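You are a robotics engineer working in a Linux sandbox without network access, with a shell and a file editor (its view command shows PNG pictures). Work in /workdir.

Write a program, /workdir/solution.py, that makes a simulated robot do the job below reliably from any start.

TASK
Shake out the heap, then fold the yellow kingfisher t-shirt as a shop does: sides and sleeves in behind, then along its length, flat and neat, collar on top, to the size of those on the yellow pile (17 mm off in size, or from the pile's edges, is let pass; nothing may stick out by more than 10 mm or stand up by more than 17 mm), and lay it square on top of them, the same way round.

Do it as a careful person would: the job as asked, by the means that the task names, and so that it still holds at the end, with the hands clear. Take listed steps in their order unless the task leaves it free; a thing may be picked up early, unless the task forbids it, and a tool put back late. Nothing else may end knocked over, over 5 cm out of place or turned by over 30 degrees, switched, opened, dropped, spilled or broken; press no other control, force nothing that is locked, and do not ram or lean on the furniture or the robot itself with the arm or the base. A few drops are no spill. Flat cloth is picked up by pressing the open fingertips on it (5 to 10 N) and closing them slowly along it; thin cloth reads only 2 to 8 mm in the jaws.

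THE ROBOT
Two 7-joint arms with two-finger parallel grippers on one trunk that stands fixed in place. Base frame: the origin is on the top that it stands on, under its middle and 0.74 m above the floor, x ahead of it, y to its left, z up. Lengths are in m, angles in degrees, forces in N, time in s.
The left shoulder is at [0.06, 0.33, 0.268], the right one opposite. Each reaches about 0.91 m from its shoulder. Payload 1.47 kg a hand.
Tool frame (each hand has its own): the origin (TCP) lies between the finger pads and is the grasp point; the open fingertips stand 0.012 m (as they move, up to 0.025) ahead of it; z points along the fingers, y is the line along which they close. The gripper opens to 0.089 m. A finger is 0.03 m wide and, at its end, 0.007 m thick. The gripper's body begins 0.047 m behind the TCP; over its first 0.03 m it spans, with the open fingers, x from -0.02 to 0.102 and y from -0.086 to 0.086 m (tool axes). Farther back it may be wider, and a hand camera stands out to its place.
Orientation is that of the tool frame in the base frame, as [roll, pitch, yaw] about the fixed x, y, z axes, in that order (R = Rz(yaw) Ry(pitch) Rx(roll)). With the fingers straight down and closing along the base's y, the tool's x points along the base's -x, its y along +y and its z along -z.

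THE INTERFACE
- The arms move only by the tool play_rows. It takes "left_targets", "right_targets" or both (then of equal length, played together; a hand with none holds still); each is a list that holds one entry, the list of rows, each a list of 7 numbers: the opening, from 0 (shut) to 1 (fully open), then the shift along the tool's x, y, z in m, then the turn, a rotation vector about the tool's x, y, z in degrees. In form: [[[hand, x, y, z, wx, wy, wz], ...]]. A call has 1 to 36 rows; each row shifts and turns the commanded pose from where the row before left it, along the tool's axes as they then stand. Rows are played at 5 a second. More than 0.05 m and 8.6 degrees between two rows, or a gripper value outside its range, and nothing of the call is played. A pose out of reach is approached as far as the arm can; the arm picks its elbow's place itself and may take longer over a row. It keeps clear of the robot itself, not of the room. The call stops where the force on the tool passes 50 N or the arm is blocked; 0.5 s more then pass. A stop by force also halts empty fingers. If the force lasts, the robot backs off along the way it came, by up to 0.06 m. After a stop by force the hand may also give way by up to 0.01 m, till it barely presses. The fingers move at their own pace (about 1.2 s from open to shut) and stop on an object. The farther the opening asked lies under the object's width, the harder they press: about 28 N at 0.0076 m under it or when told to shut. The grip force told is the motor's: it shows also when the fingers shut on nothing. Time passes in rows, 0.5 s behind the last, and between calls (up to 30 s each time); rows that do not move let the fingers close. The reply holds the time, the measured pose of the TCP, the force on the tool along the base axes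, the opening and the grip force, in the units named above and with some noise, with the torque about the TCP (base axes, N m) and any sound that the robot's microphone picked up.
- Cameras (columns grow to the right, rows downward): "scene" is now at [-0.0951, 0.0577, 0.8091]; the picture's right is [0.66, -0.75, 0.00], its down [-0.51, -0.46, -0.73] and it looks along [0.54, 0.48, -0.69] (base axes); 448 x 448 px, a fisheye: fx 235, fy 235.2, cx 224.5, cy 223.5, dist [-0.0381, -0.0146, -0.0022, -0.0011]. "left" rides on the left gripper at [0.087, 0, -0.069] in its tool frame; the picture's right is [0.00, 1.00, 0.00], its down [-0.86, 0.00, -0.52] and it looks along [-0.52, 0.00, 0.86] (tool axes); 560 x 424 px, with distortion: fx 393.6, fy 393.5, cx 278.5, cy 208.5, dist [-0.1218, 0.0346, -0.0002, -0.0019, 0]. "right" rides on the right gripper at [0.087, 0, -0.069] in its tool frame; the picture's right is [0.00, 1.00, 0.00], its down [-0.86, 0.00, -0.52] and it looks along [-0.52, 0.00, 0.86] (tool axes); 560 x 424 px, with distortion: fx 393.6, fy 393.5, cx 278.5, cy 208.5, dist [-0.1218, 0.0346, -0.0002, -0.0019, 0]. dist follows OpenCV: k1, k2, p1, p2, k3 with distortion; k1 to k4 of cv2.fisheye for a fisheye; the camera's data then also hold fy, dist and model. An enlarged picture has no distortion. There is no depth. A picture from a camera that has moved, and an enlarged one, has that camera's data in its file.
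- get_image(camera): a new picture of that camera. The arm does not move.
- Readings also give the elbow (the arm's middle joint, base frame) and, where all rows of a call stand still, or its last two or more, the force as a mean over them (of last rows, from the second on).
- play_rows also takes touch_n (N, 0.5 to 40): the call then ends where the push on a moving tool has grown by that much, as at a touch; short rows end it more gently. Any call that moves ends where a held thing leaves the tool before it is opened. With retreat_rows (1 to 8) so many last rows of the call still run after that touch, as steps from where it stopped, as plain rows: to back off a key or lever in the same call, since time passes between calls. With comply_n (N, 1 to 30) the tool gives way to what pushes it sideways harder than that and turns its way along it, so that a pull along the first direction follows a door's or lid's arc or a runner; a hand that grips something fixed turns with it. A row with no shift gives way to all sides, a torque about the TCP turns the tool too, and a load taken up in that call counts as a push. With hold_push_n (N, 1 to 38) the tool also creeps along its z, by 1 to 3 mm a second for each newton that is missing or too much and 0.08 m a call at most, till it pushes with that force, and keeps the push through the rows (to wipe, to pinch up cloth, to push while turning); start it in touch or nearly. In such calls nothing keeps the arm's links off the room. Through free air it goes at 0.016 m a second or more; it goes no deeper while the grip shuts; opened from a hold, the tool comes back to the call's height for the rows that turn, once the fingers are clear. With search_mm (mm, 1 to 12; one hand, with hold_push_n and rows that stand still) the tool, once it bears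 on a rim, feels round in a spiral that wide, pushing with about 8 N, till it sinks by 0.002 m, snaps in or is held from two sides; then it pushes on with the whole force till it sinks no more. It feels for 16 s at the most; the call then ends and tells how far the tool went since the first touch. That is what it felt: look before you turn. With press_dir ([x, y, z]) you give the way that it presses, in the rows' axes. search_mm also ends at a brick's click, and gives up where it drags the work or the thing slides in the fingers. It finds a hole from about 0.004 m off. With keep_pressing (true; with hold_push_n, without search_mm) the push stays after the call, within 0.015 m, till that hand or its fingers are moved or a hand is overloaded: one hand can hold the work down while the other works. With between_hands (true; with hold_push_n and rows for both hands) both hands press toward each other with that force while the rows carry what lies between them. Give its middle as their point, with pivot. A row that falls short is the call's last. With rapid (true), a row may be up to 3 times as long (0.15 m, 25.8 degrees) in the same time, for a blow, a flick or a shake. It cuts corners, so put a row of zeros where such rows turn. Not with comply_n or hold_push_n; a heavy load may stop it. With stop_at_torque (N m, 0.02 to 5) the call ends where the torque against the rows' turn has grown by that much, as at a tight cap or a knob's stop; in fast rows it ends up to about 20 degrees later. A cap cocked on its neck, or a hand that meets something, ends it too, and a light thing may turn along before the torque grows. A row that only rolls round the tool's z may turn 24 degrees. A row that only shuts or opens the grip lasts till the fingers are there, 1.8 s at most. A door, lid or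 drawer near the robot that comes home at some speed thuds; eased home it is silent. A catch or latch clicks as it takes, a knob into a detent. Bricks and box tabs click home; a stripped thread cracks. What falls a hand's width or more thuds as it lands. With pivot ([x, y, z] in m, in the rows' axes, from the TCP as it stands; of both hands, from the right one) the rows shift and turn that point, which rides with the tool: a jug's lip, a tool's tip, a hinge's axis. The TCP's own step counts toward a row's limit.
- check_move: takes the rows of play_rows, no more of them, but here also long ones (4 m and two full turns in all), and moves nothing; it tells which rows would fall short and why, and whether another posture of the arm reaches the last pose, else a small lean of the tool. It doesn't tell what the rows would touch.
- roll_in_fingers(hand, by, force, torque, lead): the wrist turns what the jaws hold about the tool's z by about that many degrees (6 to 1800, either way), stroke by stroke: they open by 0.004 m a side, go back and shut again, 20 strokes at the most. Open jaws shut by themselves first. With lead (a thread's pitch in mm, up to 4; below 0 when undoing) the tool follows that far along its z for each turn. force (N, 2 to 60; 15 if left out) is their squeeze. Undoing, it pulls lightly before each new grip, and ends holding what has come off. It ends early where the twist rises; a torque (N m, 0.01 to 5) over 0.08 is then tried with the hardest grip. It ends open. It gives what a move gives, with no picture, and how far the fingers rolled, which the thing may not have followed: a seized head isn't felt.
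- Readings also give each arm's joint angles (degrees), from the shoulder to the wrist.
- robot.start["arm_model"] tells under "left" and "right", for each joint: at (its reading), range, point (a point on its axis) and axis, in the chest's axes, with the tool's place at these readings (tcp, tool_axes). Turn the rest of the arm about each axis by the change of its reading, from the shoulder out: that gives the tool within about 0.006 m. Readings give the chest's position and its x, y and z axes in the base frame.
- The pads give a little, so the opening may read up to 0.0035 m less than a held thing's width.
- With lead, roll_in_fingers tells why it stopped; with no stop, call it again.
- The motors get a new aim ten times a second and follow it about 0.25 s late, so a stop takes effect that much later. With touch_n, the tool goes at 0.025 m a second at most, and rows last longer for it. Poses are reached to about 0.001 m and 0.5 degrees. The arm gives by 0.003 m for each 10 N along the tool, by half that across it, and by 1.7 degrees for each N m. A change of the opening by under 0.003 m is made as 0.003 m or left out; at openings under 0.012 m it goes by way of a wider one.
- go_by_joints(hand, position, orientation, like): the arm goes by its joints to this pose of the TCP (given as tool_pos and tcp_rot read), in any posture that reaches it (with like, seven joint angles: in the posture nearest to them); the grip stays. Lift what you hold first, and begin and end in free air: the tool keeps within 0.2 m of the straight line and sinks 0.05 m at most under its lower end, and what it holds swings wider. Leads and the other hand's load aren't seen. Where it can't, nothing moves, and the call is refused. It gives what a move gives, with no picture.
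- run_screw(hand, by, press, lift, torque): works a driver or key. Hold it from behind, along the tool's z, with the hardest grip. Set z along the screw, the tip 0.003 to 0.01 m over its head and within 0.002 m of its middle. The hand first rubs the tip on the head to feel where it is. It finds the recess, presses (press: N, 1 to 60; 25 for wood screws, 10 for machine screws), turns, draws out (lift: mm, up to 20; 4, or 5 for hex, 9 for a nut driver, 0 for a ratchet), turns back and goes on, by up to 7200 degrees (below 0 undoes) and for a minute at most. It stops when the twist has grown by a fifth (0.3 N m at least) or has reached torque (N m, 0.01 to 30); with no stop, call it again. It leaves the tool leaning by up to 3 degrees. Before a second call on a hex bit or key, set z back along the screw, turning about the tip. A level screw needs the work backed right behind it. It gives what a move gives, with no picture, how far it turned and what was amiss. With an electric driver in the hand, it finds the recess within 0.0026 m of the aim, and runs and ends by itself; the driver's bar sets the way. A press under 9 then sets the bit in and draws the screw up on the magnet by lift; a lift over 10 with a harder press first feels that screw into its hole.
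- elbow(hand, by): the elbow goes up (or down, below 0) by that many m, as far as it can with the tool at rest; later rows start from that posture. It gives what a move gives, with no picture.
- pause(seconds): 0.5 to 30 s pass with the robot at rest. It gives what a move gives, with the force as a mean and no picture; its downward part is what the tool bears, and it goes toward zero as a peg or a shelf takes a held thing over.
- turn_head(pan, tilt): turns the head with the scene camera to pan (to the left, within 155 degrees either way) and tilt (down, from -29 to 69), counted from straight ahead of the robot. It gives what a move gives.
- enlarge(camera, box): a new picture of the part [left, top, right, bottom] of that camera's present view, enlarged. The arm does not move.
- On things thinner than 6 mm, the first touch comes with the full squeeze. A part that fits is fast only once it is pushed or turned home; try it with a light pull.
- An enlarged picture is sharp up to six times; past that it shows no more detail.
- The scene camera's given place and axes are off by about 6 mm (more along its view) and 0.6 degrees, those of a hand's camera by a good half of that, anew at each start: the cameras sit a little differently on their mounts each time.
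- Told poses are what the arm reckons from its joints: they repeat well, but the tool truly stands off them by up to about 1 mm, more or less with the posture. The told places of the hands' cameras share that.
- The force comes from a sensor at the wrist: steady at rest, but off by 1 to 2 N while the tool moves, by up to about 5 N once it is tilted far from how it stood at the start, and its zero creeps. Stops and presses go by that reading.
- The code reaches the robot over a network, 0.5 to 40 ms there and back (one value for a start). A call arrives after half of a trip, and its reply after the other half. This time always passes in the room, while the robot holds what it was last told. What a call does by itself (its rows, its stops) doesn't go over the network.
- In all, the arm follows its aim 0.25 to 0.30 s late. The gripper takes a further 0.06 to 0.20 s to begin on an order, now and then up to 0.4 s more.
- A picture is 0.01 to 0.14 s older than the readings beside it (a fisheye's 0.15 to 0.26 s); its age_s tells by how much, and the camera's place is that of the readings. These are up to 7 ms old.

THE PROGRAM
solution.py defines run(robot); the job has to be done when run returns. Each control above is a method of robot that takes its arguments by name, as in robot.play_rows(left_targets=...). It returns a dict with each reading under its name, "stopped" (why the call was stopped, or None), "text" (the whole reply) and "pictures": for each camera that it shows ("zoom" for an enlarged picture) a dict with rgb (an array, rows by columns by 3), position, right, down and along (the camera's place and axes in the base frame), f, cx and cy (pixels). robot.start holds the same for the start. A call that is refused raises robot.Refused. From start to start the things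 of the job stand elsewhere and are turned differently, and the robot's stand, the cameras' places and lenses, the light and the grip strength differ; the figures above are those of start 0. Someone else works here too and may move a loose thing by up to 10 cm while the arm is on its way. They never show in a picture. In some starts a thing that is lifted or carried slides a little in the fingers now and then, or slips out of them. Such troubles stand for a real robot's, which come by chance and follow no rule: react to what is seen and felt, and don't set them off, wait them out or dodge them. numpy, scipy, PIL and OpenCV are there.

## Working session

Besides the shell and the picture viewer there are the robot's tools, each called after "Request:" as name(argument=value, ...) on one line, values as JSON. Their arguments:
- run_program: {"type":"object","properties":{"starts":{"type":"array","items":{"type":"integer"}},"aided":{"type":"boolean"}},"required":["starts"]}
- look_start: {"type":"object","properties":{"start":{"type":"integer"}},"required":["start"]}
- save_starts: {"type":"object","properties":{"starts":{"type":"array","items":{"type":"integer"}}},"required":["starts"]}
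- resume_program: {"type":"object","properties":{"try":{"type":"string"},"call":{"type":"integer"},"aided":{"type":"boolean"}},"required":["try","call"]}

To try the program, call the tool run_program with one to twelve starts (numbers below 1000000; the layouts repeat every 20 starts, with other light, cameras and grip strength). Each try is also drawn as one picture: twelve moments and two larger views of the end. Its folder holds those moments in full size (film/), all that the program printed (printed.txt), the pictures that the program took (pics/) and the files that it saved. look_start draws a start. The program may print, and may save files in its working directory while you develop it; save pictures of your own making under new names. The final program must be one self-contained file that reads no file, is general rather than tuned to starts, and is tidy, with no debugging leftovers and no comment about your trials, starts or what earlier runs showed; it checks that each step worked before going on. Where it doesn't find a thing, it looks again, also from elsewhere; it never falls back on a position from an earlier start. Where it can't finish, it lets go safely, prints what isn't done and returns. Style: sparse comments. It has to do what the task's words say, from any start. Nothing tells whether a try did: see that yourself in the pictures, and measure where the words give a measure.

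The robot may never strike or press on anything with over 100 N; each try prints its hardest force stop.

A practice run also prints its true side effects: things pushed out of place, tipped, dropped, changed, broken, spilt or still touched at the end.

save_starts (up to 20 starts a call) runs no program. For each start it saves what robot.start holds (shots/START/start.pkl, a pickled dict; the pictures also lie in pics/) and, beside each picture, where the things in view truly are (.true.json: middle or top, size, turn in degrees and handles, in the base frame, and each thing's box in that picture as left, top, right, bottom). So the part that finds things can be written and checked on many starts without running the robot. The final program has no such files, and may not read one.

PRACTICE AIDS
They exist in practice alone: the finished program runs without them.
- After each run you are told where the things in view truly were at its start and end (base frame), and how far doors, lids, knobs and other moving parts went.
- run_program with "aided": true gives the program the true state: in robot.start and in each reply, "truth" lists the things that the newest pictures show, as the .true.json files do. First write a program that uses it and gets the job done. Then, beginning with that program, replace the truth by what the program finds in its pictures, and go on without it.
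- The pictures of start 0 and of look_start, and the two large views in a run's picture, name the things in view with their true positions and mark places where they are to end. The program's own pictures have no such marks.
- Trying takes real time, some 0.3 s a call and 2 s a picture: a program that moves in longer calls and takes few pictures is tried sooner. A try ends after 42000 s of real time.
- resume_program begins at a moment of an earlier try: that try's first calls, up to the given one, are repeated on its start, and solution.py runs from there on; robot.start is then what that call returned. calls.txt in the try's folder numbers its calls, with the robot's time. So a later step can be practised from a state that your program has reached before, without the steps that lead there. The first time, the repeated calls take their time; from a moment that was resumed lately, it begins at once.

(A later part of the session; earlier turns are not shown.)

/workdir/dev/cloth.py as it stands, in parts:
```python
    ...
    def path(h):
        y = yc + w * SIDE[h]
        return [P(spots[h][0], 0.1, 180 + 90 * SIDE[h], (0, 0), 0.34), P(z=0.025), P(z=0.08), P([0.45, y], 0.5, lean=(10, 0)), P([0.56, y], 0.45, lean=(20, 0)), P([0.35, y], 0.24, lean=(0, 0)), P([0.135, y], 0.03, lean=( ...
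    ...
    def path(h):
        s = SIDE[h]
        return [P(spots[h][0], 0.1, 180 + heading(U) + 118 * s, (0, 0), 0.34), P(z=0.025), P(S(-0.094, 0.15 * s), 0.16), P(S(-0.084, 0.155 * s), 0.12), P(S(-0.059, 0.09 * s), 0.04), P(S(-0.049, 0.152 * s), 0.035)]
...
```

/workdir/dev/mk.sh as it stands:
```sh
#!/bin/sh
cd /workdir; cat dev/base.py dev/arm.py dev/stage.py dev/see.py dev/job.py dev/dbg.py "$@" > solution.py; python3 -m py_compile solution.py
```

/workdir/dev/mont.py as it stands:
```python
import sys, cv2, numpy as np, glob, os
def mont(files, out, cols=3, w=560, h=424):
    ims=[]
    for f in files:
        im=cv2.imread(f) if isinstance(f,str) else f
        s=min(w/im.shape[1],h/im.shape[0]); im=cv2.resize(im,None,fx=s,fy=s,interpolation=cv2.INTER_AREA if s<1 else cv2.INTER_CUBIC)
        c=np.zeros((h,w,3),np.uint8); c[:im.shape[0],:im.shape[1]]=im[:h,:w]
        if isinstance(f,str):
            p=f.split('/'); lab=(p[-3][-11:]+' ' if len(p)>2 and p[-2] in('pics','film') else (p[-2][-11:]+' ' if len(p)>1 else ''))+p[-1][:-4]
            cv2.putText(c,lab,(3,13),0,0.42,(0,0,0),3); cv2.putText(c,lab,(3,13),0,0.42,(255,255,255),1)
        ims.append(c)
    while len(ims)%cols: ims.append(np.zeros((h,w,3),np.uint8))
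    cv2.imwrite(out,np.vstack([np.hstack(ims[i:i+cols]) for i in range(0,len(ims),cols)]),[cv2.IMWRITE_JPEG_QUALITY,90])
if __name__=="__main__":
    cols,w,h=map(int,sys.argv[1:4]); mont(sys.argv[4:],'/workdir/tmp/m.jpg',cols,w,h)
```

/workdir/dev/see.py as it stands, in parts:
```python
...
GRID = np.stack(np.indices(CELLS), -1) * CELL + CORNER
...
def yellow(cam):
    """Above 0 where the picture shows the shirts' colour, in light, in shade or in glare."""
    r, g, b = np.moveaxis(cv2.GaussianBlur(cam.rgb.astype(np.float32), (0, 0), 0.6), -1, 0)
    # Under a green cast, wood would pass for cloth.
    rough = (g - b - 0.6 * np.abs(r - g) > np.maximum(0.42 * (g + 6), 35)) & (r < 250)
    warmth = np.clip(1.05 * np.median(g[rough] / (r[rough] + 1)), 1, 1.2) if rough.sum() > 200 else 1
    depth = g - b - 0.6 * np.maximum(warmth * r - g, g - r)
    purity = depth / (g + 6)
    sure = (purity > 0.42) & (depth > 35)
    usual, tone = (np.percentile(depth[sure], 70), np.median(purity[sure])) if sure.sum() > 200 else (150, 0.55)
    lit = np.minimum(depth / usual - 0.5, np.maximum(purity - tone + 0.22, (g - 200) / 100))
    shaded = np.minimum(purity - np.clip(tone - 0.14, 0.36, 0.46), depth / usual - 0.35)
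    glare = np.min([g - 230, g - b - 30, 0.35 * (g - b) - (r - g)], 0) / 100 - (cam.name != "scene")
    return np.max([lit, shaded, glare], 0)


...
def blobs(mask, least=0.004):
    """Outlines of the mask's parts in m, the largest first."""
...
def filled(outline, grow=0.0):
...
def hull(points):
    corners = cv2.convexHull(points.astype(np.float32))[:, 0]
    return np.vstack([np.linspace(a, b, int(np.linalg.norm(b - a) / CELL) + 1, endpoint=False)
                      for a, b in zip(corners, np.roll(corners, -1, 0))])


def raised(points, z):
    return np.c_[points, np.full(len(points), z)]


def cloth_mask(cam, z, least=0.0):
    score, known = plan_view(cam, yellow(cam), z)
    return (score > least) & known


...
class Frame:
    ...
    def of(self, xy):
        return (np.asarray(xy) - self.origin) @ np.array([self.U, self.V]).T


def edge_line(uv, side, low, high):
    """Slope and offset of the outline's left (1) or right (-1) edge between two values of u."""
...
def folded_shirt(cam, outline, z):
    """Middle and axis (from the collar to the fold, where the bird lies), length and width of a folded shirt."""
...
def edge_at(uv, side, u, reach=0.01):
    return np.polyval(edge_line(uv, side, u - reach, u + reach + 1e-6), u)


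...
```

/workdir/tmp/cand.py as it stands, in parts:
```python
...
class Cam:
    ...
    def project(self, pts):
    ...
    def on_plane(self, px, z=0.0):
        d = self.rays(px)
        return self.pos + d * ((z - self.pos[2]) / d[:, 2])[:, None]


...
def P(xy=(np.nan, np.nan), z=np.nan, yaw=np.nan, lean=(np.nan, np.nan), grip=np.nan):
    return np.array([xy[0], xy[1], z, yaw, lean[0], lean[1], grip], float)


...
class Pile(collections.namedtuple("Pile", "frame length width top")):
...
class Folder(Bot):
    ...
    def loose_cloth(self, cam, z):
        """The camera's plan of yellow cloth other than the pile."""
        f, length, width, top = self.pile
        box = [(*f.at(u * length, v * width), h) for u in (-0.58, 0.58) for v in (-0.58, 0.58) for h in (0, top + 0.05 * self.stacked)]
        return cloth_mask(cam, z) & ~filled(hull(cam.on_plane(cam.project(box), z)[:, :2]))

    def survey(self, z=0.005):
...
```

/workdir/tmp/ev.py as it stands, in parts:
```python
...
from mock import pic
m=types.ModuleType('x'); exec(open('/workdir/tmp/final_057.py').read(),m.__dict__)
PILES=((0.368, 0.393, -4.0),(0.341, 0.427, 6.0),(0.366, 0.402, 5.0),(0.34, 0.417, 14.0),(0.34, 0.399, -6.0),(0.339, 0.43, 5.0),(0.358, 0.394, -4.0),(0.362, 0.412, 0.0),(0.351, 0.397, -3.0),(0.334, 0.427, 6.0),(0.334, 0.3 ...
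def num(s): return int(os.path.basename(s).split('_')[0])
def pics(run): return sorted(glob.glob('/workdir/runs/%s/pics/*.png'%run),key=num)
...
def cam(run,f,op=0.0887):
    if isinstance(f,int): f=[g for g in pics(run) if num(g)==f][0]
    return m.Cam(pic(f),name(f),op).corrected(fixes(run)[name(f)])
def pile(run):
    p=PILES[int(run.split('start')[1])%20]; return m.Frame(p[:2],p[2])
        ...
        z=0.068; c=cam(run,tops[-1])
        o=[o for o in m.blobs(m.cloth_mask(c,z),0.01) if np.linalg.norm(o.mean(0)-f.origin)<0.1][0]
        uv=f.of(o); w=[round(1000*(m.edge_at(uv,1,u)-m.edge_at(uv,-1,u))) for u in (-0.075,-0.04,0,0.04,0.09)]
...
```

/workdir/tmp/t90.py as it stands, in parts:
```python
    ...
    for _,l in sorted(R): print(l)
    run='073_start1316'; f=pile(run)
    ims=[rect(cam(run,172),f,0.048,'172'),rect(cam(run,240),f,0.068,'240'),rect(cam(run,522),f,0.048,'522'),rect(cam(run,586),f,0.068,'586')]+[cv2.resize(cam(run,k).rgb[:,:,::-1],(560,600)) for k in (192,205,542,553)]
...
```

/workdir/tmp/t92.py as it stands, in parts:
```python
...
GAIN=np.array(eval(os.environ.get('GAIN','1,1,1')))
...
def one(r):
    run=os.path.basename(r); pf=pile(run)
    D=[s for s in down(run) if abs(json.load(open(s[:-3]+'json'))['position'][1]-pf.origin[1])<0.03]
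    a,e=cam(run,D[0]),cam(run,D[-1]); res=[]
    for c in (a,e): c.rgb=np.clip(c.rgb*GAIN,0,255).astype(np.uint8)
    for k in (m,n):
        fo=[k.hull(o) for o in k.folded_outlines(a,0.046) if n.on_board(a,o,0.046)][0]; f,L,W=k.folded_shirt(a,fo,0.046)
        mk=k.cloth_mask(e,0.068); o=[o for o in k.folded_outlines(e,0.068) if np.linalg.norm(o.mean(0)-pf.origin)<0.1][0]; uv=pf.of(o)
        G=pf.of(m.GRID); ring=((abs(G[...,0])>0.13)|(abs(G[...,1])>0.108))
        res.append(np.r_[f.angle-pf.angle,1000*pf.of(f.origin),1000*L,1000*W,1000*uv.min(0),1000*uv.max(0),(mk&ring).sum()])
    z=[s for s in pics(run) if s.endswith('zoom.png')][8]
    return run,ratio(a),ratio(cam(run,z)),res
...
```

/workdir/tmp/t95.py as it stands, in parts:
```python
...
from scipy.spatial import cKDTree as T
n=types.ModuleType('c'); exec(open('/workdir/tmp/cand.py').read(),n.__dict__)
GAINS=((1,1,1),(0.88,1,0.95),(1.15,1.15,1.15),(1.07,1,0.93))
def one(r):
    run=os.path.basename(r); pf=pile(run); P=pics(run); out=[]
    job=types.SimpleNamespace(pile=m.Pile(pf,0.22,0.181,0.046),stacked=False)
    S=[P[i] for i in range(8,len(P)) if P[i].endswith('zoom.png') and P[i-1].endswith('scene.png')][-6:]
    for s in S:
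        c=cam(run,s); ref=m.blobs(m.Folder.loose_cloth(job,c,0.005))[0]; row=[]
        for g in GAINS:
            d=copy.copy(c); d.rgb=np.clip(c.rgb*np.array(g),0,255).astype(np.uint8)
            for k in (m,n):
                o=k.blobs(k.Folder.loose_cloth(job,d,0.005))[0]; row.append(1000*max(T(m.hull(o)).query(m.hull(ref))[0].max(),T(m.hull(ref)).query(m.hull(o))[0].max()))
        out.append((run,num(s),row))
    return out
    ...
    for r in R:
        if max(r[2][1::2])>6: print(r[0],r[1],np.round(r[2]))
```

View /workdir/tmp/m.jpg

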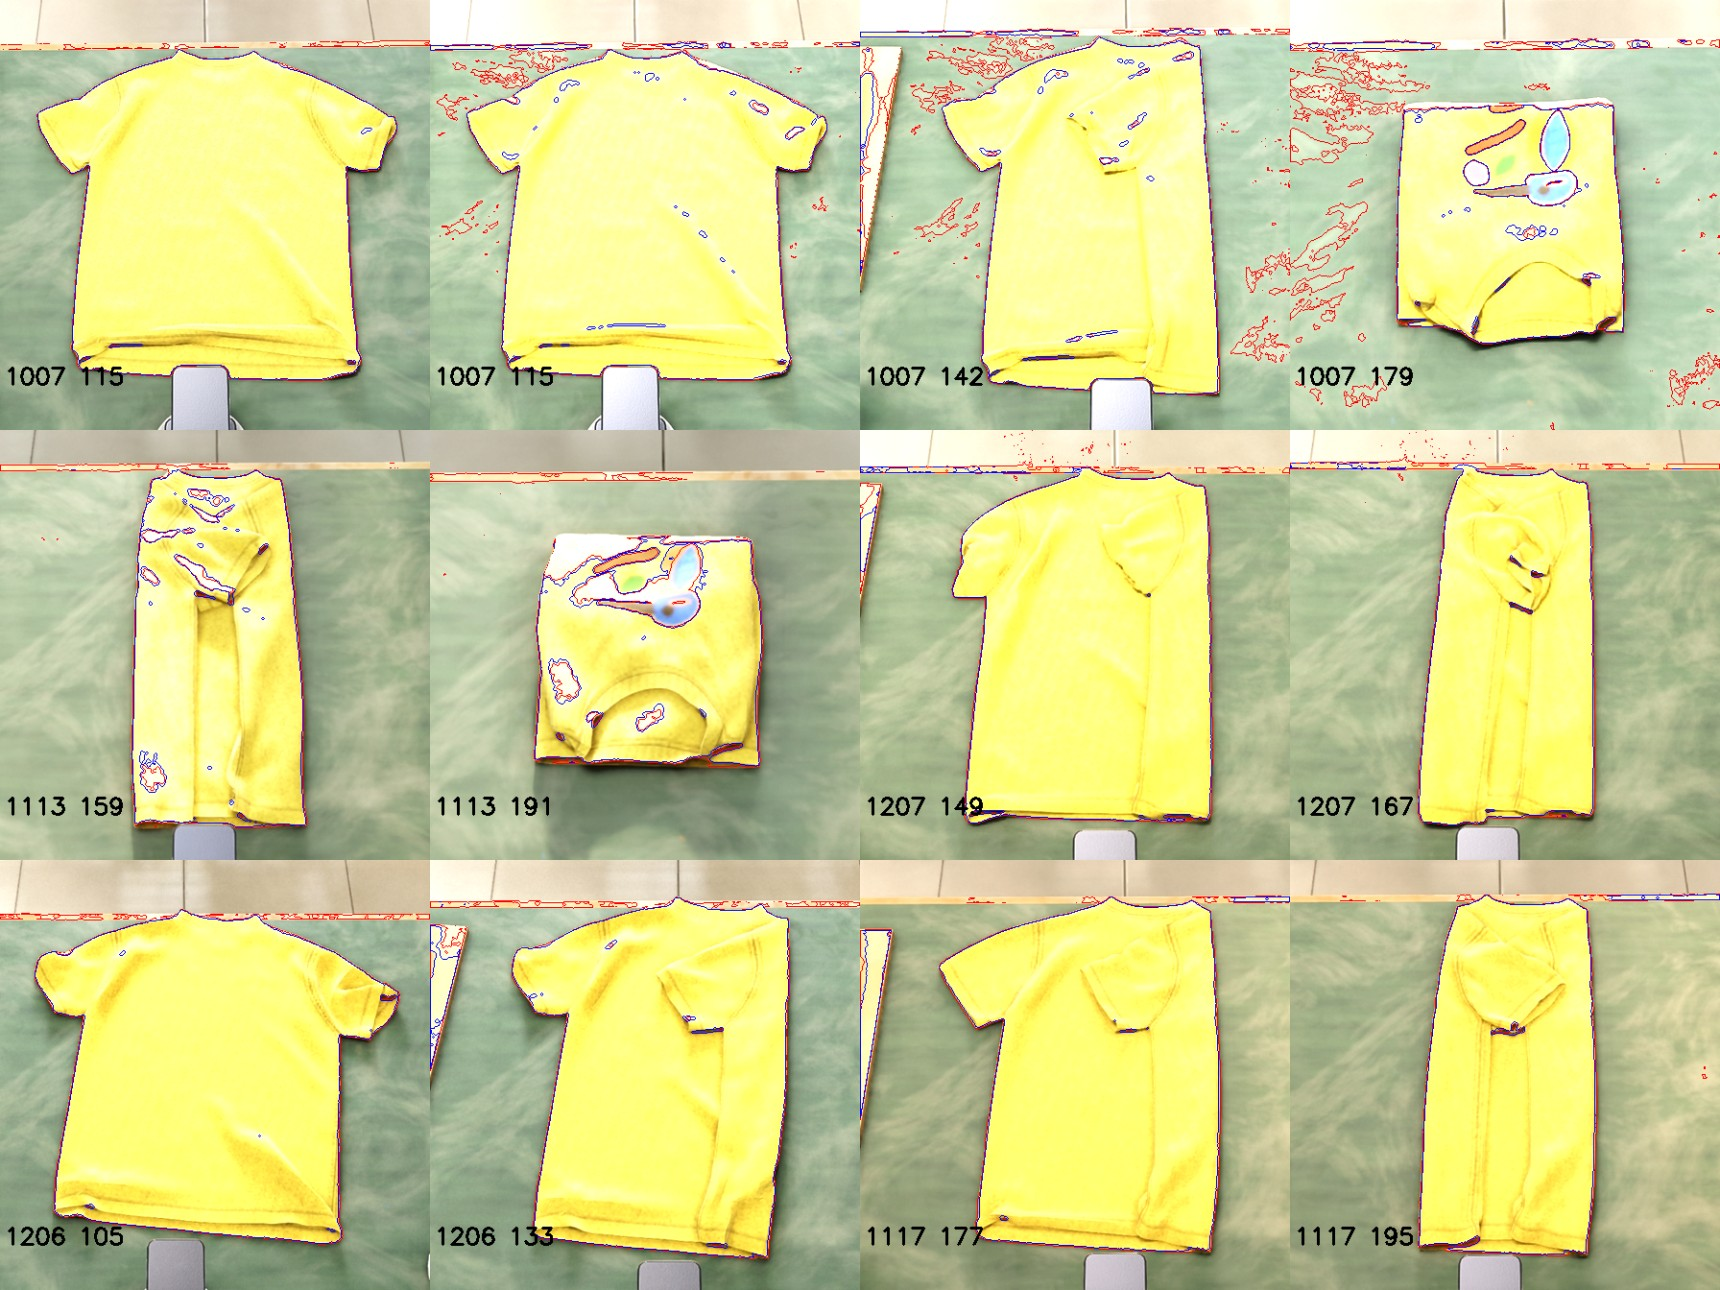

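```bash
cd /workdir && python3 - <<'EOF'
s=open('dev/see.py').read()
s=s.replace("glare = np.min([g - 230, g - b - 30, 0.35 * (g - b) - (r - g)], 0)","glare = np.min([g - 230, g - b - 30, 0.35 * (g - b) - (r - g), warmth * r - g + 4], 0)")
open('dev/see.py','w').write(s)
s=open('dev/job.py').read()
s=s.replace('''        return cloth_mask(cam, z) & ~filled(hull(cam.on_plane(cam.project(box), z)[:, :2]))
''','''        mask = cloth_mask(cam, z) & ~filled(hull(cam.on_plane(cam.project(box), z)[:, :2]))
        # In glare, the table's rim shows as a thin yellow streak.
        return ndimage.binary_opening(mask, np.ones((19, 1))) | mask & (GRID[..., 0] < self.brink - 0.012)
''')
open('dev/job.py','w').write(s)
s=open('tmp/t95.py').read().replace("stacked=False)","stacked=False,brink=0.537)").replace("[-6:]","[1:][-8:]").replace(">6: print",">6 or r[2][1]>2.5: print"); open('tmp/t95.py','w').write(s)
s=open('tmp/t92.py').read().replace("for k in (m,n):","for k in ((m,n) if GAIN[0]>=1 else (n,n)):"); open('tmp/t92.py','w').write(s)
EOF
python3 dev/strip.py tmp/cand.py; time python3 tmp/t95.py; GAIN=0.92,1,0.92 python3 tmp/t92.py | tail -n 1
```

```text
1335 lines; longest 141
336 [ 0  3 18 11 25 11  8  4] [0.  0.  1.4 1.1 1.1 1.1 1.1 1.1]
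058_start1007 75 [  0.   1.  14.   5. 104.  12.   3.   3.]
058_start1007 115 [  0.   2. 169.   4. 127.   8.  12.   3.]
058_start1007 124 [  0.   2. 174.   3. 131.   8.  11.   3.]
058_start1007 142 [  0.  18. 164.  17. 163.  18.   6.  17.]
058_start1007 160 [  0.  12. 191.  12.  27.  12.  18.  12.]
058_start1007 192 [0. 1. 1. 1. 7. 7. 1. 1.]
059_start1113 73 [ 0.  2. 18.  7.  3.  3. 17.  3.]
059_start1113 93 [0. 5. 2. 8. 4. 5. 1. 1.]
059_start1113 178 [0. 4. 3. 6. 4. 5. 4. 4.]
059_start1113 191 [ 0. 27.  3. 32. 28. 28.  6.  6.]
062_start1206 200 [0. 1. 1. 8. 4. 4. 1. 1.]
062_start1207 81 [  0.   0.   1.   1. 104.   7.   2.   2.]
062_start1207 167 [  0.   0.   2.   1. 205.   8.   1.   1.]
062_start1217 117 [0. 0. 2. 2. 1. 1. 8. 8.]
062_start1217 200 [0. 0. 3. 8. 4. 4. 3. 3.]
062_start1217 229 [0. 0. 3. 8. 4. 4. 3. 3.]
062_start1219 145 [ 0.  1.  1. 10.  3. 10.  1.  1.]
062_start1219 154 [ 0.  1.  1.  2.  2. 11.  1.  1.]
062_start1219 240 [ 0.  0.  3. 10.  6.  6.  4.  4.]
[   0.01   -0.54   -1.11  221.71  181.61 -116.97  -96.57  116.57   97.52 1188.03] [   0.76    0.97    0.68    1.81    1.48    5.53    5.6     4.45    5.14 1779.61]
real	1m53.193s
user	3m36.198s
sys	0m0.557s
```

```bash
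cd /workdir && sed -i 's/, warmth \* r - g + 4\], 0)/], 0)/' dev/see.py && python3 dev/strip.py tmp/cand.py && sed -i 's/^GAINS=.*/GAINS=((1,1,1),)/' tmp/t95.py && python3 tmp/t95.py; cat > tmp/t97.py <<'EOF'
import sys,time,copy; sys.path.insert(0,'/workdir/tmp')
from t81 import *
n=types.ModuleType('c'); exec(open('/workdir/tmp/cand.py').read(),n.__dict__)
ims=[]; run='058_start1007'
job=types.SimpleNamespace(pile=m.Pile(pile(run),0.22,0.181,0.046),stacked=False,brink=0.537)
for k in (142,160):
    c=cam(run,k); im=cv2.resize(c.rgb[:,:,::-1],None,fx=2,fy=2)
    for mod,col in ((m,(0,0,255)),(n,(255,0,0))):
        o=mod.blobs(mod.Folder.loose_cloth(job,c,0.005))[0]; cv2.polylines(im,[(2*c.project(m.raised(o,0.005))).round().astype(np.int32)],True,col,1)
    ims.append(im[:300])
cv2.imwrite('tmp/m.jpg',np.vstack(ims))
# hanging shirt: same twist and sway with the new mask
import math
for run,a,b in (('073_start1316',192,205),('073_start1316',542,553),('073_start1307',251,264),('062_start1214',194,207)):
    job.pile=m.Pile(pile(run),0.22,0.181,0.046); P=[s for s in pics(run) if s.endswith('zoom.png') and num(s)<=b]
    for mod in (m,n):
        c=cam(run,P[-3]); f=mod.folded_shirt(c,m.hull(mod.blobs(mod.Folder.loose_cloth(job,c,0.01))[0]),0.01)[0]
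        uv=f.of(mod.blobs(mod.Folder.loose_cloth(job,cam(run,P[-1]),0.1))[0]); t,fo=m.edge_line(uv[:,::-1],-1,-0.06,0.06)
        print(run,round(math.degrees(t),1),np.mean([m.edge_at(uv,s,fo+0.035) for s in (1,-1)]).round(4),np.ptp(uv[:,0]).round(3))
EOF
python3 tmp/t97.py; ls dev; sed -n 1,30p dev/mock.py
```

```text
1335 lines; longest 141
336 [0 2] [0. 0.]
058_start1007 142 [ 0. 17.]
058_start1007 160 [ 0. 12.]
073_start1316 0.0 0.0104 0.234
073_start1316 0.0 0.0104 0.234
073_start1316 -9.7 0.0096 0.213
073_start1316 -9.7 0.0096 0.211
073_start1307 7.2 -0.002 0.228
073_start1307 7.2 -0.002 0.227
062_start1214 8.6 -0.0107 0.196
062_start1214 8.6 -0.0107 0.196
arm.py
base.py
cloth.py
dbg.py
e1.py
e10.py
e11.py
e12.py
e13.py
e14.py
e15.py
e16.py
e17.py
e18.py
e19.py
e2.py
e20.py
e21.py
e22.py
e23.py
e24.py
e26.py
e27.py
e3.py
e4.py
e5.py
e6.py
e7.py
e8.py
e9.py
edit.py
ends.py
fake.py
final.py
go.sh
job.py
kin.py
last.sh
main.py
mk.sh
mock.py
mont.py
old
ops.py
see.py
stage.py
strip.py
sum.sh
tools.py
zooms.py
import sys,glob,json,pickle,cv2,numpy as np; sys.path.insert(0,'/workdir/dev')
import fake
from scipy.spatial.transform import Rotation as Rot
def pic(path):
    d=json.load(open(path[:-4]+'.json')); d['rgb']=cv2.imread(path)[:,:,::-1].copy(); return d
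class Mock:
    class Refused(Exception): pass
    def __init__(s):
        s.start=pickle.load(open('/workdir/shots/0/start.pkl','rb')); s.r={k:v for k,v in s.start.items() if k!='pictures'}; s.scene=None; s.hand=None; s.rows=0; s.t=0
    def reply(s): return dict(s.r,stopped=None,text='',pictures={},clock=s.t)
    def settle(s,h,p,o,like):
        m=fake.sol() if not hasattr(s,'arms') else None
        if m: s.arms={k:m.Arm(k,s.start['arm_model'][k],np.array(s.start['chest position'])) for k in m.HANDS}
        return s.arms[h].toward(np.array([like],float),np.array(p),Rot.from_euler('xyz',o,degrees=True).as_matrix()[None],20)[0][0].tolist()
    def turn_head(s,**k): return s.reply()
    def go_by_joints(s,hand,position,orientation,like):
        s.r[hand+'_tool_pos']=list(position); s.r[hand+'_tcp_rot']=list(orientation); s.r[hand+'_joint angles']=s.settle(hand,position,orientation,like); return s.reply()
    def play_rows(s,rapid=False,**k):
        ns=set()
        for h in ('left','right'):
            if h+'_targets' not in k: continue
            rows=k[h+'_targets'][0]; assert 1<=len(rows)<=36; ns.add(len(rows))
            p=np.array(s.r[h+'_tool_pos'],float); R=Rot.from_euler('xyz',s.r[h+'_tcp_rot'],degrees=True)
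            for r in rows:
                assert np.linalg.norm(r[1:4])<=0.05*(3 if rapid else 1) and np.linalg.norm(r[4:])<=8.6*(3 if rapid else 1) and 0<=r[0]<=1,r
                p=p+R.apply(r[1:4]); R=R*Rot.from_rotvec(r[4:],degrees=True); assert p[2]>0.012,p
                if not hasattr(s,'arms'):
                    m=fake.sol(); s.arms={k:m.Arm(k,s.start['arm_model'][k],np.array(s.start['chest position'])) for k in m.HANDS}
                A=s.arms[h]; q,miss=A.toward(np.array([s.r[h+'_joint angles']],float),p,R.as_matrix()[None],4); s.r[h+'_joint angles']=q[0].tolist()
                el=A.balls(q)[0,3,0]; lim=np.minimum(q-A.range[:,0],A.range[:,1]-q)[0]
```

View /workdir/tmp/m.jpg

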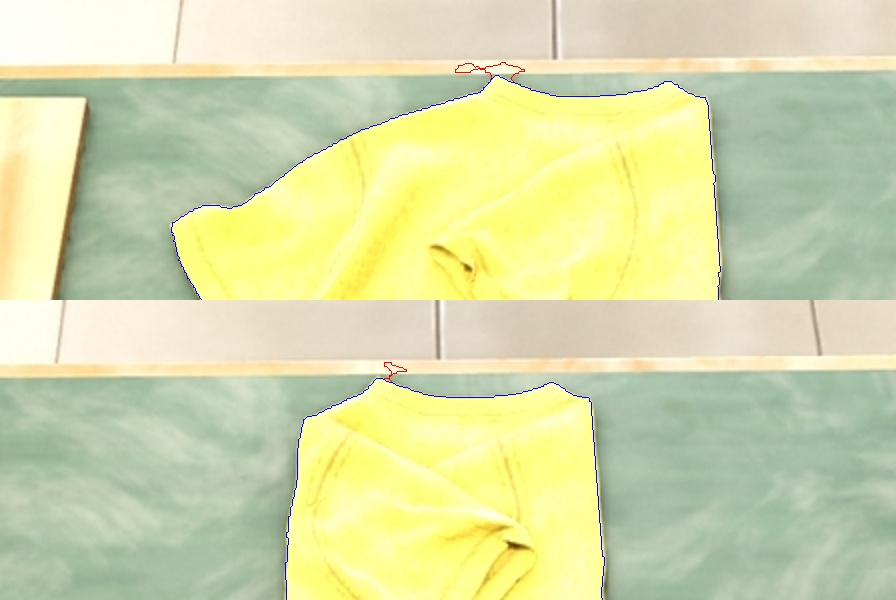

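```bash
cd /workdir && python3 dev/strip.py && cp solution.py tmp/final_074.py && cp dev/job.py tmp/job_074.py && cp dev/see.py tmp/see_074.py && diff tmp/final_073.py solution.py
```

```text
1335 lines; longest 141
36c36
< SKEW, SLEW = 18, 1.8
---
> SKEW, SLEW = 18, 1.6
239,246d238
< def far_edge(cam):
<     """How far ahead the table's green mat gives way to its wooden rim."""
<     rgb, known = plan_view(cam, cam.rgb)
<     rows = known.sum(1) > 300
<     redness = np.nanmedian(np.where(known, (rgb[..., 0] + 4) / (rgb[..., 1] + 4), np.nan)[rows], axis=1)
<     return GRID[rows, 0, 0][np.argmax(ndimage.gaussian_filter1d(redness, 2, order=1))]
< 
< 
255c247,250
<     depth = g - b - 0.6 * np.abs(r - g)
---
>     # Under a green cast, wood would pass for cloth.
>     rough = (g - b - 0.6 * np.abs(r - g) > np.maximum(0.42 * (g + 6), 35)) & (r < 250)
>     warmth = np.clip(1.05 * np.median(g[rough] / (r[rough] + 1)), 1, 1.2) if rough.sum() > 200 else 1
>     depth = g - b - 0.6 * np.maximum(warmth * r - g, g - r)
319c314
< def cloth_mask(cam, z):
---
> def cloth_mask(cam, z, least=0.0):
321c316
<     return (score > 0) & known
---
>     return (score > least) & known
324c319,325
< def on_board(cam, outline, z):
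---
> def folded_outlines(cam, z):
>     """Bright wood is faintly yellow too, so faint parts count only within the box around strong ones."""
>     boxes = [cv2.boxPoints(cv2.minAreaRect(o.astype(np.float32))) for o in blobs(cloth_mask(cam, z, 0.12), 0.01)]
>     return [blobs(cloth_mask(cam, z) & filled(box, 0.003))[0] for box in boxes]
> 
> 
> def plan_redness(cam, z=0.0):
326,327c327,341
<     ring = rgb[filled(outline, 0.015) & ~filled(outline, 0.005) & known]
<     return len(ring) > 0 and np.mean(ring[:, 0] > 0.97 * ring[:, 1]) > 0.5
---
>     return (rgb[..., 0] + 4) / (rgb[..., 1] + 4), known
> 
> 
> def far_edge(cam):
>     """How far ahead the table's green mat gives way to its wooden rim."""
>     redness, known = plan_redness(cam)
>     rows = known.sum(1) > 300
>     profile = np.nanmedian(np.where(known, redness, np.nan)[rows], axis=1)
>     return GRID[rows, 0, 0][np.argmax(ndimage.gaussian_filter1d(profile, 2, order=1))]
> 
> 
> def on_board(cam, outline, z):
>     redness, known = plan_redness(cam, z)
>     ring = redness[filled(outline, 0.015) & ~filled(outline, 0.005) & known]
>     return len(ring) > 0 and np.median(ring) > 0.97 * min(1, np.median(redness[filled(outline)]))
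800c814
<             return [hull(o) for o in blobs(cloth_mask(cam, z), 0.01) if on_board(cam, o, z)]
---
>             return [hull(o) for o in folded_outlines(cam, z) if on_board(cam, o, z)]
824c838,840
<         return cloth_mask(cam, z) & ~filled(hull(cam.on_plane(cam.project(box), z)[:, :2]))
---
>         mask = cloth_mask(cam, z) & ~filled(hull(cam.on_plane(cam.project(box), z)[:, :2]))
>         # In glare, the table's rim shows as a thin yellow streak.
>         return ndimage.binary_opening(mask, np.ones((19, 1))) | mask & (GRID[..., 0] < self.brink - 0.012)
1195,1197c1211,1213
<         def onto_pile(twist):
<             """Makes up for the shirt's slewing as it lands, which grows with the twist that it hangs in."""
<             turn = np.clip(0.28 * twist, -5, 3)
---
>         def onto_pile(twist, sway):
>             """Makes up for the shirt's slewing as it lands, which grows with the twist and the sway that it hangs in."""
>             turn = np.clip(0.1 * twist + 270 * sway, -3.5, 3.5)
1199c1215
<             g = Frame(self.pile.frame.at(short / 2, -0.0011 * turn), self.pile.frame.angle - SLEW - turn)
---
>             g = Frame(self.pile.frame.at(short / 2, -0.4 * sway), self.pile.frame.angle - SLEW - turn)
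1208c1224
<         pile, down = onto_pile(0)
---
>         pile, down = onto_pile(0, 0)
1223c1239,1242
<         pile, down = onto_pile(math.degrees(edge_line(f.of(hanging[0])[:, ::-1], -1, -0.06, 0.06)[0]))
---
>         uv = f.of(hanging[0])
>         twist, fold = edge_line(uv[:, ::-1], -1, -0.06, 0.06)
>         sway = np.mean([edge_at(uv, s, fold + 0.035) for s in (1, -1)])
>         pile, down = onto_pile(math.degrees(twist), np.clip(sway, -0.012, 0.012))
1261c1280
<         found = [o for o in blobs(cloth_mask(cam, top + 0.02), 0.01) if np.linalg.norm(o.mean(0) - f.origin) < 0.1]
---
>         found = [o for o in folded_outlines(cam, top + 0.02) if np.linalg.norm(o.mean(0) - f.origin) < 0.1]
```

Request:
run_program(starts=[1401,1402,1403,1405,1406,1407,1409,1411,1415,1416,1417,1418])

```text
start 1401: the program ran to its end; ended at 424 s after 224 calls; force stops 0; side effects: none; picture: runs/074_start1401/film.png
truly, at the start (base frame, m): yellow kingfisher t-shirt middle [0.299, 0.087, 0.032], its own corners (two of the hem, then the upper outer ends) [[0.295, 0.166, 0.001], [0.304, 0.094, 0.001], [0.201, 0.038, 0.001], [0.376, 0.142, 0.001]], the middle of its top edge [0.277, 0.003, 0.005], 20% lying open; folded yellow t-shirt middle [0.341, 0.427, 0.043], turned 96.0 degrees; folded yellow t-shirt middle [0.33, 0.418, 0.022], turned 94.0 degrees; shirt ware board middle [0.337, 0.422, 0.006], turned 95.0 degrees
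truly, at the end (base frame, m): yellow kingfisher t-shirt middle [0.355, 0.431, 0.065], its own corners (two of the hem, then the upper outer ends) [[0.259, 0.405, 0.06], [0.268, 0.437, 0.064], [0.364, 0.464, 0.066], [0.338, 0.496, 0.071]], the middle of its top edge [0.239, 0.42, 0.055], 27% lying open; folded yellow t-shirt middle [0.341, 0.427, 0.043], turned 96.0 degrees; folded yellow t-shirt middle [0.329, 0.418, 0.022], turned 94.0 degrees; shirt ware board middle [0.337, 0.422, 0.006], turned 95.0 degrees

start 1402: the program ran to its end; ended at 397 s after 213 calls; force stops 0; side effects: none; picture: runs/074_start1402/film.png
truly, at the start (base frame, m): yellow kingfisher t-shirt middle [0.281, 0.093, 0.032], its own corners (two of the hem, then the upper outer ends) [[0.285, 0.014, 0.001], [0.276, 0.086, 0.001], [0.379, 0.142, 0.001], [0.204, 0.038, 0.001]], the middle of its top edge [0.303, 0.177, 0.005], 21% lying open; folded yellow t-shirt middle [0.366, 0.402, 0.043], turned 95.0 degrees; folded yellow t-shirt middle [0.354, 0.394, 0.022], turned 93.0 degrees; shirt ware board middle [0.361, 0.397, 0.006], turned 94.0 degrees
truly, at the end (base frame, m): yellow kingfisher t-shirt middle [0.382, 0.404, 0.065], its own corners (two of the hem, then the upper outer ends) [[0.296, 0.382, 0.062], [0.28, 0.421, 0.06], [0.395, 0.37, 0.065], [0.384, 0.442, 0.073]], the middle of its top edge [0.256, 0.4, 0.055], 28% lying open; folded yellow t-shirt middle [0.366, 0.402, 0.043], turned 95.0 degrees; folded yellow t-shirt middle [0.354, 0.394, 0.022], turned 93.0 degrees; shirt ware board middle [0.361, 0.397, 0.006], turned 94.0 degrees

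start 1403: the program ran to its end; ended at 398 s after 211 calls; force stops 0; side effects: none; picture: runs/074_start1403/film.png
truly, at the start (base frame, m): yellow kingfisher t-shirt middle [0.281, 0.093, 0.032], its own corners (two of the hem, then the upper outer ends) [[0.285, 0.014, 0.001], [0.276, 0.086, 0.001], [0.379, 0.142, 0.001], [0.204, 0.038, 0.001]], the middle of its top edge [0.303, 0.177, 0.005], 21% lying open; folded yellow t-shirt middle [0.34, 0.417, 0.043], turned 104.0 degrees; folded yellow t-shirt middle [0.33, 0.405, 0.022], turned 102.0 degrees; shirt ware board middle [0.336, 0.411, 0.006], turned 103.0 degrees
truly, at the end (base frame, m): yellow kingfisher t-shirt middle [0.352, 0.419, 0.065], its own corners (two of the hem, then the upper outer ends) [[0.263, 0.382, 0.061], [0.246, 0.426, 0.066], [0.357, 0.358, 0.063], [0.324, 0.482, 0.07]], the middle of its top edge [0.242, 0.392, 0.059], 26% lying open; folded yellow t-shirt middle [0.34, 0.417, 0.043], turned 104.0 degrees; folded yellow t-shirt middle [0.33, 0.405, 0.022], turned 102.0 degrees; shirt ware board middle [0.336, 0.412, 0.006], turned 103.0 degrees

start 1405: the program ran to its end; ended at 428 s after 227 calls; force stops 0; side effects: none; picture: runs/074_start1405/film.png
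truly, at the start (base frame, m): yellow kingfisher t-shirt middle [0.299, 0.087, 0.032], its own corners (two of the hem, then the upper outer ends) [[0.295, 0.166, 0.001], [0.304, 0.094, 0.001], [0.201, 0.038, 0.001], [0.376, 0.142, 0.001]], the middle of its top edge [0.277, 0.003, 0.005], 20% lying open; folded yellow t-shirt middle [0.339, 0.43, 0.043], turned 95.0 degrees; folded yellow t-shirt middle [0.327, 0.422, 0.022], turned 92.0 degrees; shirt ware board middle [0.334, 0.425, 0.006], turned 94.0 degrees
truly, at the end (base frame, m): yellow kingfisher t-shirt middle [0.356, 0.436, 0.065], its own corners (two of the hem, then the upper outer ends) [[0.273, 0.416, 0.064], [0.254, 0.445, 0.061], [0.382, 0.393, 0.063], [0.328, 0.495, 0.071]], the middle of its top edge [0.232, 0.432, 0.055], 27% lying open; folded yellow t-shirt middle [0.339, 0.43, 0.043], turned 95.0 degrees; folded yellow t-shirt middle [0.327, 0.422, 0.022], turned 92.0 degrees; shirt ware board middle [0.334, 0.425, 0.006], turned 94.0 degrees

start 1406: the program ran to its end; ended at 396 s after 215 calls; force stops 0; side effects: none; picture: runs/074_start1406/film.png
truly, at the start (base frame, m): yellow kingfisher t-shirt middle [0.281, 0.093, 0.032], its own corners (two of the hem, then the upper outer ends) [[0.285, 0.014, 0.001], [0.276, 0.086, 0.001], [0.379, 0.142, 0.001], [0.204, 0.038, 0.001]], the middle of its top edge [0.303, 0.177, 0.005], 21% lying open; folded yellow t-shirt middle [0.358, 0.394, 0.043], turned 86.0 degrees; folded yellow t-shirt middle [0.348, 0.394, 0.022], turned 84.0 degrees; shirt ware board middle [0.352, 0.389, 0.006], turned 85.0 degrees
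truly, at the end (base frame, m): yellow kingfisher t-shirt middle [0.371, 0.392, 0.064], its own corners (two of the hem, then the upper outer ends) [[0.283, 0.392, 0.062], [0.271, 0.439, 0.063], [0.405, 0.355, 0.062], [0.366, 0.436, 0.071]], the middle of its top edge [0.25, 0.402, 0.055], 28% lying open; folded yellow t-shirt middle [0.358, 0.394, 0.043], turned 86.0 degrees; folded yellow t-shirt middle [0.348, 0.394, 0.022], turned 84.0 degrees; shirt ware board middle [0.352, 0.389, 0.006], turned 85.0 degrees

start 1407: the program ran to its end; ended at 445 s after 230 calls; force stops 0; side effects: none; picture: runs/074_start1407/film.png
truly, at the start (base frame, m): yellow kingfisher t-shirt middle [0.299, 0.087, 0.032], its own corners (two of the hem, then the upper outer ends) [[0.295, 0.166, 0.001], [0.304, 0.094, 0.001], [0.201, 0.038, 0.001], [0.376, 0.142, 0.001]], the middle of its top edge [0.277, 0.003, 0.005], 20% lying open; folded yellow t-shirt middle [0.362, 0.412, 0.043], turned 90.0 degrees; folded yellow t-shirt middle [0.352, 0.409, 0.022], turned 88.0 degrees; shirt ware board middle [0.357, 0.407, 0.006], turned 89.0 degrees
truly, at the end (base frame, m): yellow kingfisher t-shirt middle [0.385, 0.414, 0.065], its own corners (two of the hem, then the upper outer ends) [[0.306, 0.406, 0.057], [0.285, 0.453, 0.062], [0.378, 0.38, 0.063], [0.419, 0.432, 0.074]], the middle of its top edge [0.258, 0.415, 0.055], 28% lying open; folded yellow t-shirt middle [0.362, 0.412, 0.043], turned 90.0 degrees; folded yellow t-shirt middle [0.352, 0.409, 0.022], turned 88.0 degrees; shirt ware board middle [0.357, 0.407, 0.006], turned 89.0 degrees

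start 1409: the program ran to its end; ended at 440 s after 227 calls; force stops 0; side effects: none; picture: runs/074_start1409/film.png
truly, at the start (base frame, m): yellow kingfisher t-shirt middle [0.299, 0.087, 0.032], its own corners (two of the hem, then the upper outer ends) [[0.295, 0.166, 0.001], [0.304, 0.094, 0.001], [0.201, 0.038, 0.001], [0.376, 0.142, 0.001]], the middle of its top edge [0.277, 0.003, 0.005], 20% lying open; folded yellow t-shirt middle [0.334, 0.427, 0.043], turned 96.0 degrees; folded yellow t-shirt middle [0.322, 0.418, 0.022], turned 93.0 degrees; shirt ware board middle [0.329, 0.422, 0.006], turned 95.0 degrees
truly, at the end (base frame, m): yellow kingfisher t-shirt middle [0.347, 0.431, 0.065], its own corners (two of the hem, then the upper outer ends) [[0.255, 0.412, 0.065], [0.231, 0.444, 0.064], [0.369, 0.388, 0.063], [0.336, 0.489, 0.071]], the middle of its top edge [0.232, 0.418, 0.061], 26% lying open; folded yellow t-shirt middle [0.334, 0.427, 0.043], turned 96.0 degrees; folded yellow t-shirt middle [0.322, 0.419, 0.022], turned 93.0 degrees; shirt ware board middle [0.329, 0.422, 0.006], turned 95.0 degrees

start 1411: the program ran to its end; ended at 405 s after 216 calls; force stops 0; side effects: none; picture: runs/074_start1411/film.png
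truly, at the start (base frame, m): yellow kingfisher t-shirt middle [0.281, 0.093, 0.032], its own corners (two of the hem, then the upper outer ends) [[0.285, 0.014, 0.001], [0.276, 0.086, 0.001], [0.379, 0.142, 0.001], [0.204, 0.038, 0.001]], the middle of its top edge [0.303, 0.177, 0.005], 21% lying open; folded yellow t-shirt middle [0.334, 0.404, 0.043], turned 89.0 degrees; folded yellow t-shirt middle [0.324, 0.402, 0.022], turned 87.0 degrees; shirt ware board middle [0.329, 0.4, 0.006], turned 88.0 degrees
truly, at the end (base frame, m): yellow kingfisher t-shirt middle [0.343, 0.409, 0.065], its own corners (two of the hem, then the upper outer ends) [[0.259, 0.398, 0.06], [0.24, 0.426, 0.061], [0.363, 0.366, 0.063], [0.352, 0.418, 0.068]], the middle of its top edge [0.221, 0.421, 0.055], 27% lying open; folded yellow t-shirt middle [0.334, 0.405, 0.043], turned 89.0 degrees; folded yellow t-shirt middle [0.324, 0.402, 0.022], turned 87.0 degrees; shirt ware board middle [0.329, 0.4, 0.006], turned 88.0 degrees

start 1415: the program ran to its end; ended at 427 s after 228 calls; force stops 0; side effects: none; picture: runs/074_start1415/film.png
truly, at the start (base frame, m): yellow kingfisher t-shirt middle [0.299, 0.087, 0.032], its own corners (two of the hem, then the upper outer ends) [[0.295, 0.166, 0.001], [0.304, 0.094, 0.001], [0.201, 0.038, 0.001], [0.376, 0.142, 0.001]], the middle of its top edge [0.277, 0.003, 0.005], 20% lying open; folded yellow t-shirt middle [0.354, 0.395, 0.043], turned 95.0 degrees; folded yellow t-shirt middle [0.342, 0.387, 0.022], turned 93.0 degrees; shirt ware board middle [0.35, 0.39, 0.006], turned 94.0 degrees
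truly, at the end (base frame, m): yellow kingfisher t-shirt middle [0.371, 0.399, 0.064], its own corners (two of the hem, then the upper outer ends) [[0.277, 0.371, 0.059], [0.266, 0.422, 0.061], [0.367, 0.361, 0.062], [0.358, 0.468, 0.068]], the middle of its top edge [0.253, 0.387, 0.055], 28% lying open; folded yellow t-shirt middle [0.354, 0.395, 0.043], turned 95.0 degrees; folded yellow t-shirt middle [0.342, 0.387, 0.022], turned 93.0 degrees; shirt ware board middle [0.35, 0.39, 0.006], turned 94.0 degrees

start 1416: the program ran to its end; ended at 401 s after 213 calls; force stops 0; side effects: none; picture: runs/074_start1416/film.png
truly, at the start (base frame, m): yellow kingfisher t-shirt middle [0.281, 0.093, 0.032], its own corners (two of the hem, then the upper outer ends) [[0.285, 0.014, 0.001], [0.276, 0.086, 0.001], [0.379, 0.142, 0.001], [0.204, 0.038, 0.001]], the middle of its top edge [0.303, 0.177, 0.005], 21% lying open; folded yellow t-shirt middle [0.35, 0.413, 0.043], turned 83.0 degrees; folded yellow t-shirt middle [0.34, 0.417, 0.022], turned 81.0 degrees; shirt ware board middle [0.344, 0.409, 0.006], turned 82.0 degrees
truly, at the end (base frame, m): yellow kingfisher t-shirt middle [0.362, 0.416, 0.064], its own corners (two of the hem, then the upper outer ends) [[0.29, 0.421, 0.063], [0.27, 0.456, 0.063], [0.379, 0.365, 0.062], [0.333, 0.475, 0.07]], the middle of its top edge [0.242, 0.442, 0.055], 27% lying open; folded yellow t-shirt middle [0.35, 0.413, 0.043], turned 83.0 degrees; folded yellow t-shirt middle [0.34, 0.417, 0.022], turned 81.0 degrees; shirt ware board middle [0.344, 0.409, 0.006], turned 82.0 degrees

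start 1417: the program ran to its end; ended at 432 s after 228 calls; force stops 0; side effects: none; picture: runs/074_start1417/film.png
truly, at the start (base frame, m): yellow kingfisher t-shirt middle [0.299, 0.087, 0.032], its own corners (two of the hem, then the upper outer ends) [[0.295, 0.166, 0.001], [0.304, 0.094, 0.001], [0.201, 0.038, 0.001], [0.376, 0.142, 0.001]], the middle of its top edge [0.277, 0.003, 0.005], 20% lying open; folded yellow t-shirt middle [0.337, 0.408, 0.043], turned 91.0 degrees; folded yellow t-shirt middle [0.327, 0.405, 0.022], turned 88.0 degrees; shirt ware board middle [0.332, 0.404, 0.006], turned 90.0 degrees
truly, at the end (base frame, m): yellow kingfisher t-shirt middle [0.358, 0.408, 0.065], its own corners (two of the hem, then the upper outer ends) [[0.275, 0.406, 0.061], [0.239, 0.445, 0.061], [0.362, 0.439, 0.064], [0.361, 0.462, 0.071]], the middle of its top edge [0.235, 0.406, 0.058], 28% lying open; folded yellow t-shirt middle [0.337, 0.409, 0.043], turned 91.0 degrees; folded yellow t-shirt middle [0.327, 0.405, 0.022], turned 88.0 degrees; shirt ware board middle [0.332, 0.404, 0.006], turned 90.0 degrees

start 1418: the program ran to its end; ended at 423 s after 226 calls; force stops 0; side effects: none; picture: runs/074_start1418/film.png
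truly, at the start (base frame, m): yellow kingfisher t-shirt middle [0.299, 0.087, 0.032], its own corners (two of the hem, then the upper outer ends) [[0.295, 0.166, 0.001], [0.304, 0.094, 0.001], [0.201, 0.038, 0.001], [0.376, 0.142, 0.001]], the middle of its top edge [0.277, 0.003, 0.005], 20% lying open; folded yellow t-shirt middle [0.335, 0.392, 0.043], turned 97.0 degrees; folded yellow t-shirt middle [0.323, 0.383, 0.022], turned 94.0 degrees; shirt ware board middle [0.33, 0.387, 0.006], turned 95.0 degrees
truly, at the end (base frame, m): yellow kingfisher t-shirt middle [0.357, 0.39, 0.065], its own corners (two of the hem, then the upper outer ends) [[0.27, 0.356, 0.057], [0.269, 0.403, 0.061], [0.393, 0.374, 0.059], [0.327, 0.453, 0.07]], the middle of its top edge [0.238, 0.377, 0.055], 27% lying open; folded yellow t-shirt middle [0.335, 0.392, 0.043], turned 96.0 degrees; folded yellow t-shirt middle [0.323, 0.383, 0.022], turned 94.0 degrees; shirt ware board middle [0.33, 0.387, 0.006], turned 95.0 degrees
```

```bash
cd /workdir && sed -i 's#final_057.py#final_074.py#' tmp/ev.py && sed -i 's/m.blobs(m.cloth_mask(c,z),0.01)/m.folded_outlines(c,z)/' tmp/ev.py && sed -i 's/stacked=False)/stacked=False,brink=0.537)/' tmp/t91.py && python3 tmp/t91.py /workdir/runs/074_* | grep "^074" ; python3 tmp/ev.py runs/074_*
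```

```text
074_start1418 #222 pile   7.0 pkg  -5.1 L 0.221 W 0.180 twist -11.9 turn  -3.3 side  -0.6 low  -0.6 | du  -2.7 dv   0.5 ang  -3.2 fit 0.91
074_start1407 #227 pile   0.0 pkg  -1.1 L 0.227 W 0.186 twist  -7.7 turn  -2.2 side  -4.5 low  -8.1 | du  -3.1 dv   5.9 ang   3.4 fit 0.82
074_start1401 #218 pile   6.0 pkg   1.4 L 0.221 W 0.178 twist  -7.3 turn  -2.0 side  -0.5 low   1.0 | du  -7.8 dv   2.6 ang   0.1 fit 0.86
074_start1403 #202 pile  14.0 pkg  -0.4 L 0.216 W 0.177 twist  -6.0 turn  -1.7 side  -3.6 low  11.3 | du  -2.0 dv   0.0 ang   2.2 fit 0.92
074_start1402 #206 pile   5.0 pkg  -4.5 L 0.224 W 0.182 twist  -5.8 turn  -1.6 side  -3.7 low   5.6 | du  -6.5 dv   6.1 ang   0.5 fit 0.87
074_start1411 #208 pile  -1.0 pkg  -3.7 L 0.224 W 0.181 twist  -4.2 turn  -1.2 side  -2.8 low   4.4 | du -15.8 dv   8.9 ang   2.2 fit 0.90
074_start1416 #207 pile  -7.0 pkg  -9.0 L 0.233 W 0.182 twist  -3.3 turn  -0.9 side  -4.3 low   1.6 | du -12.7 dv   5.6 ang   3.1 fit 0.90
074_start1405 #221 pile   5.0 pkg  -0.0 L 0.225 W 0.177 twist  -2.5 turn  -0.7 side   4.0 low  -6.4 | du  -7.3 dv   7.3 ang   1.7 fit 0.94
074_start1415 #221 pile   5.0 pkg  -4.8 L 0.221 W 0.183 twist   0.0 turn   0.0 side  -2.9 low   8.2 | du  -4.3 dv  -0.3 ang   2.4 fit 0.89
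074_start1409 #222 pile   6.0 pkg   0.3 L 0.215 W 0.179 twist   1.3 turn   0.4 side   2.6 low   8.2 | du  -2.1 dv   3.6 ang   1.5 fit 0.93
074_start1417 #221 pile   1.0 pkg  -5.5 L 0.224 W 0.184 twist   3.1 turn   0.9 side  -2.8 low   0.9 | du  -1.9 dv  -0.1 ang   1.6 fit 0.91
074_start1406 #208 pile  -4.0 pkg  -6.6 L 0.226 W 0.186 twist   8.7 turn   2.4 side   3.8 low   5.3 | du  -9.7 dv   4.9 ang   0.7 fit 0.91
074_start1401 pic 255 u -113  114 v  -90   89 W 178 L 227 [171, 174, 177, 177, 170] 
074_start1402 pic 246 u -114  112 v  -94   98 W 192 L 226 [176, 184, 189, 189, 180] 
074_start1403 pic 243 u -118  113 v  -89   92 W 181 L 231 [177, 176, 177, 174, 170] 
074_start1405 pic 260 u -116  117 v  -89   98 W 187 L 233 [173, 177, 182, 184, 174] 
074_start1406 pic 247 u -124  111 v  -97   97 W 194 L 235 [181, 190, 192, 192, 182] 
074_start1407 pic 265 u -110  119 v  -94  102 W 196 L 229 [183, 188, 196, 194, 191] 
074_start1409 pic 261 u -116  113 v  -90   97 W 187 L 228 [171, 175, 184, 185, 182] 
074_start1411 pic 248 u -128  109 v  -87  103 W 190 L 237 [171, 178, 185, 187, 178] 
074_start1415 pic 260 u -110  116 v  -94   99 W 192 L 226 [180, 187, 191, 189, 181] 
074_start1416 pic 247 u -126  114 v  -88  101 W 189 L 240 [176, 178, 183, 185, 185] 
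074_start1417 pic 260 u -107  115 v  -96   96 W 192 L 222 [169, 177, 190, 190, 185] 
074_start1418 pic 261 u -113  120 v  -97   89 W 186 L 233 [171, 177, 184, 183, 178] 
```

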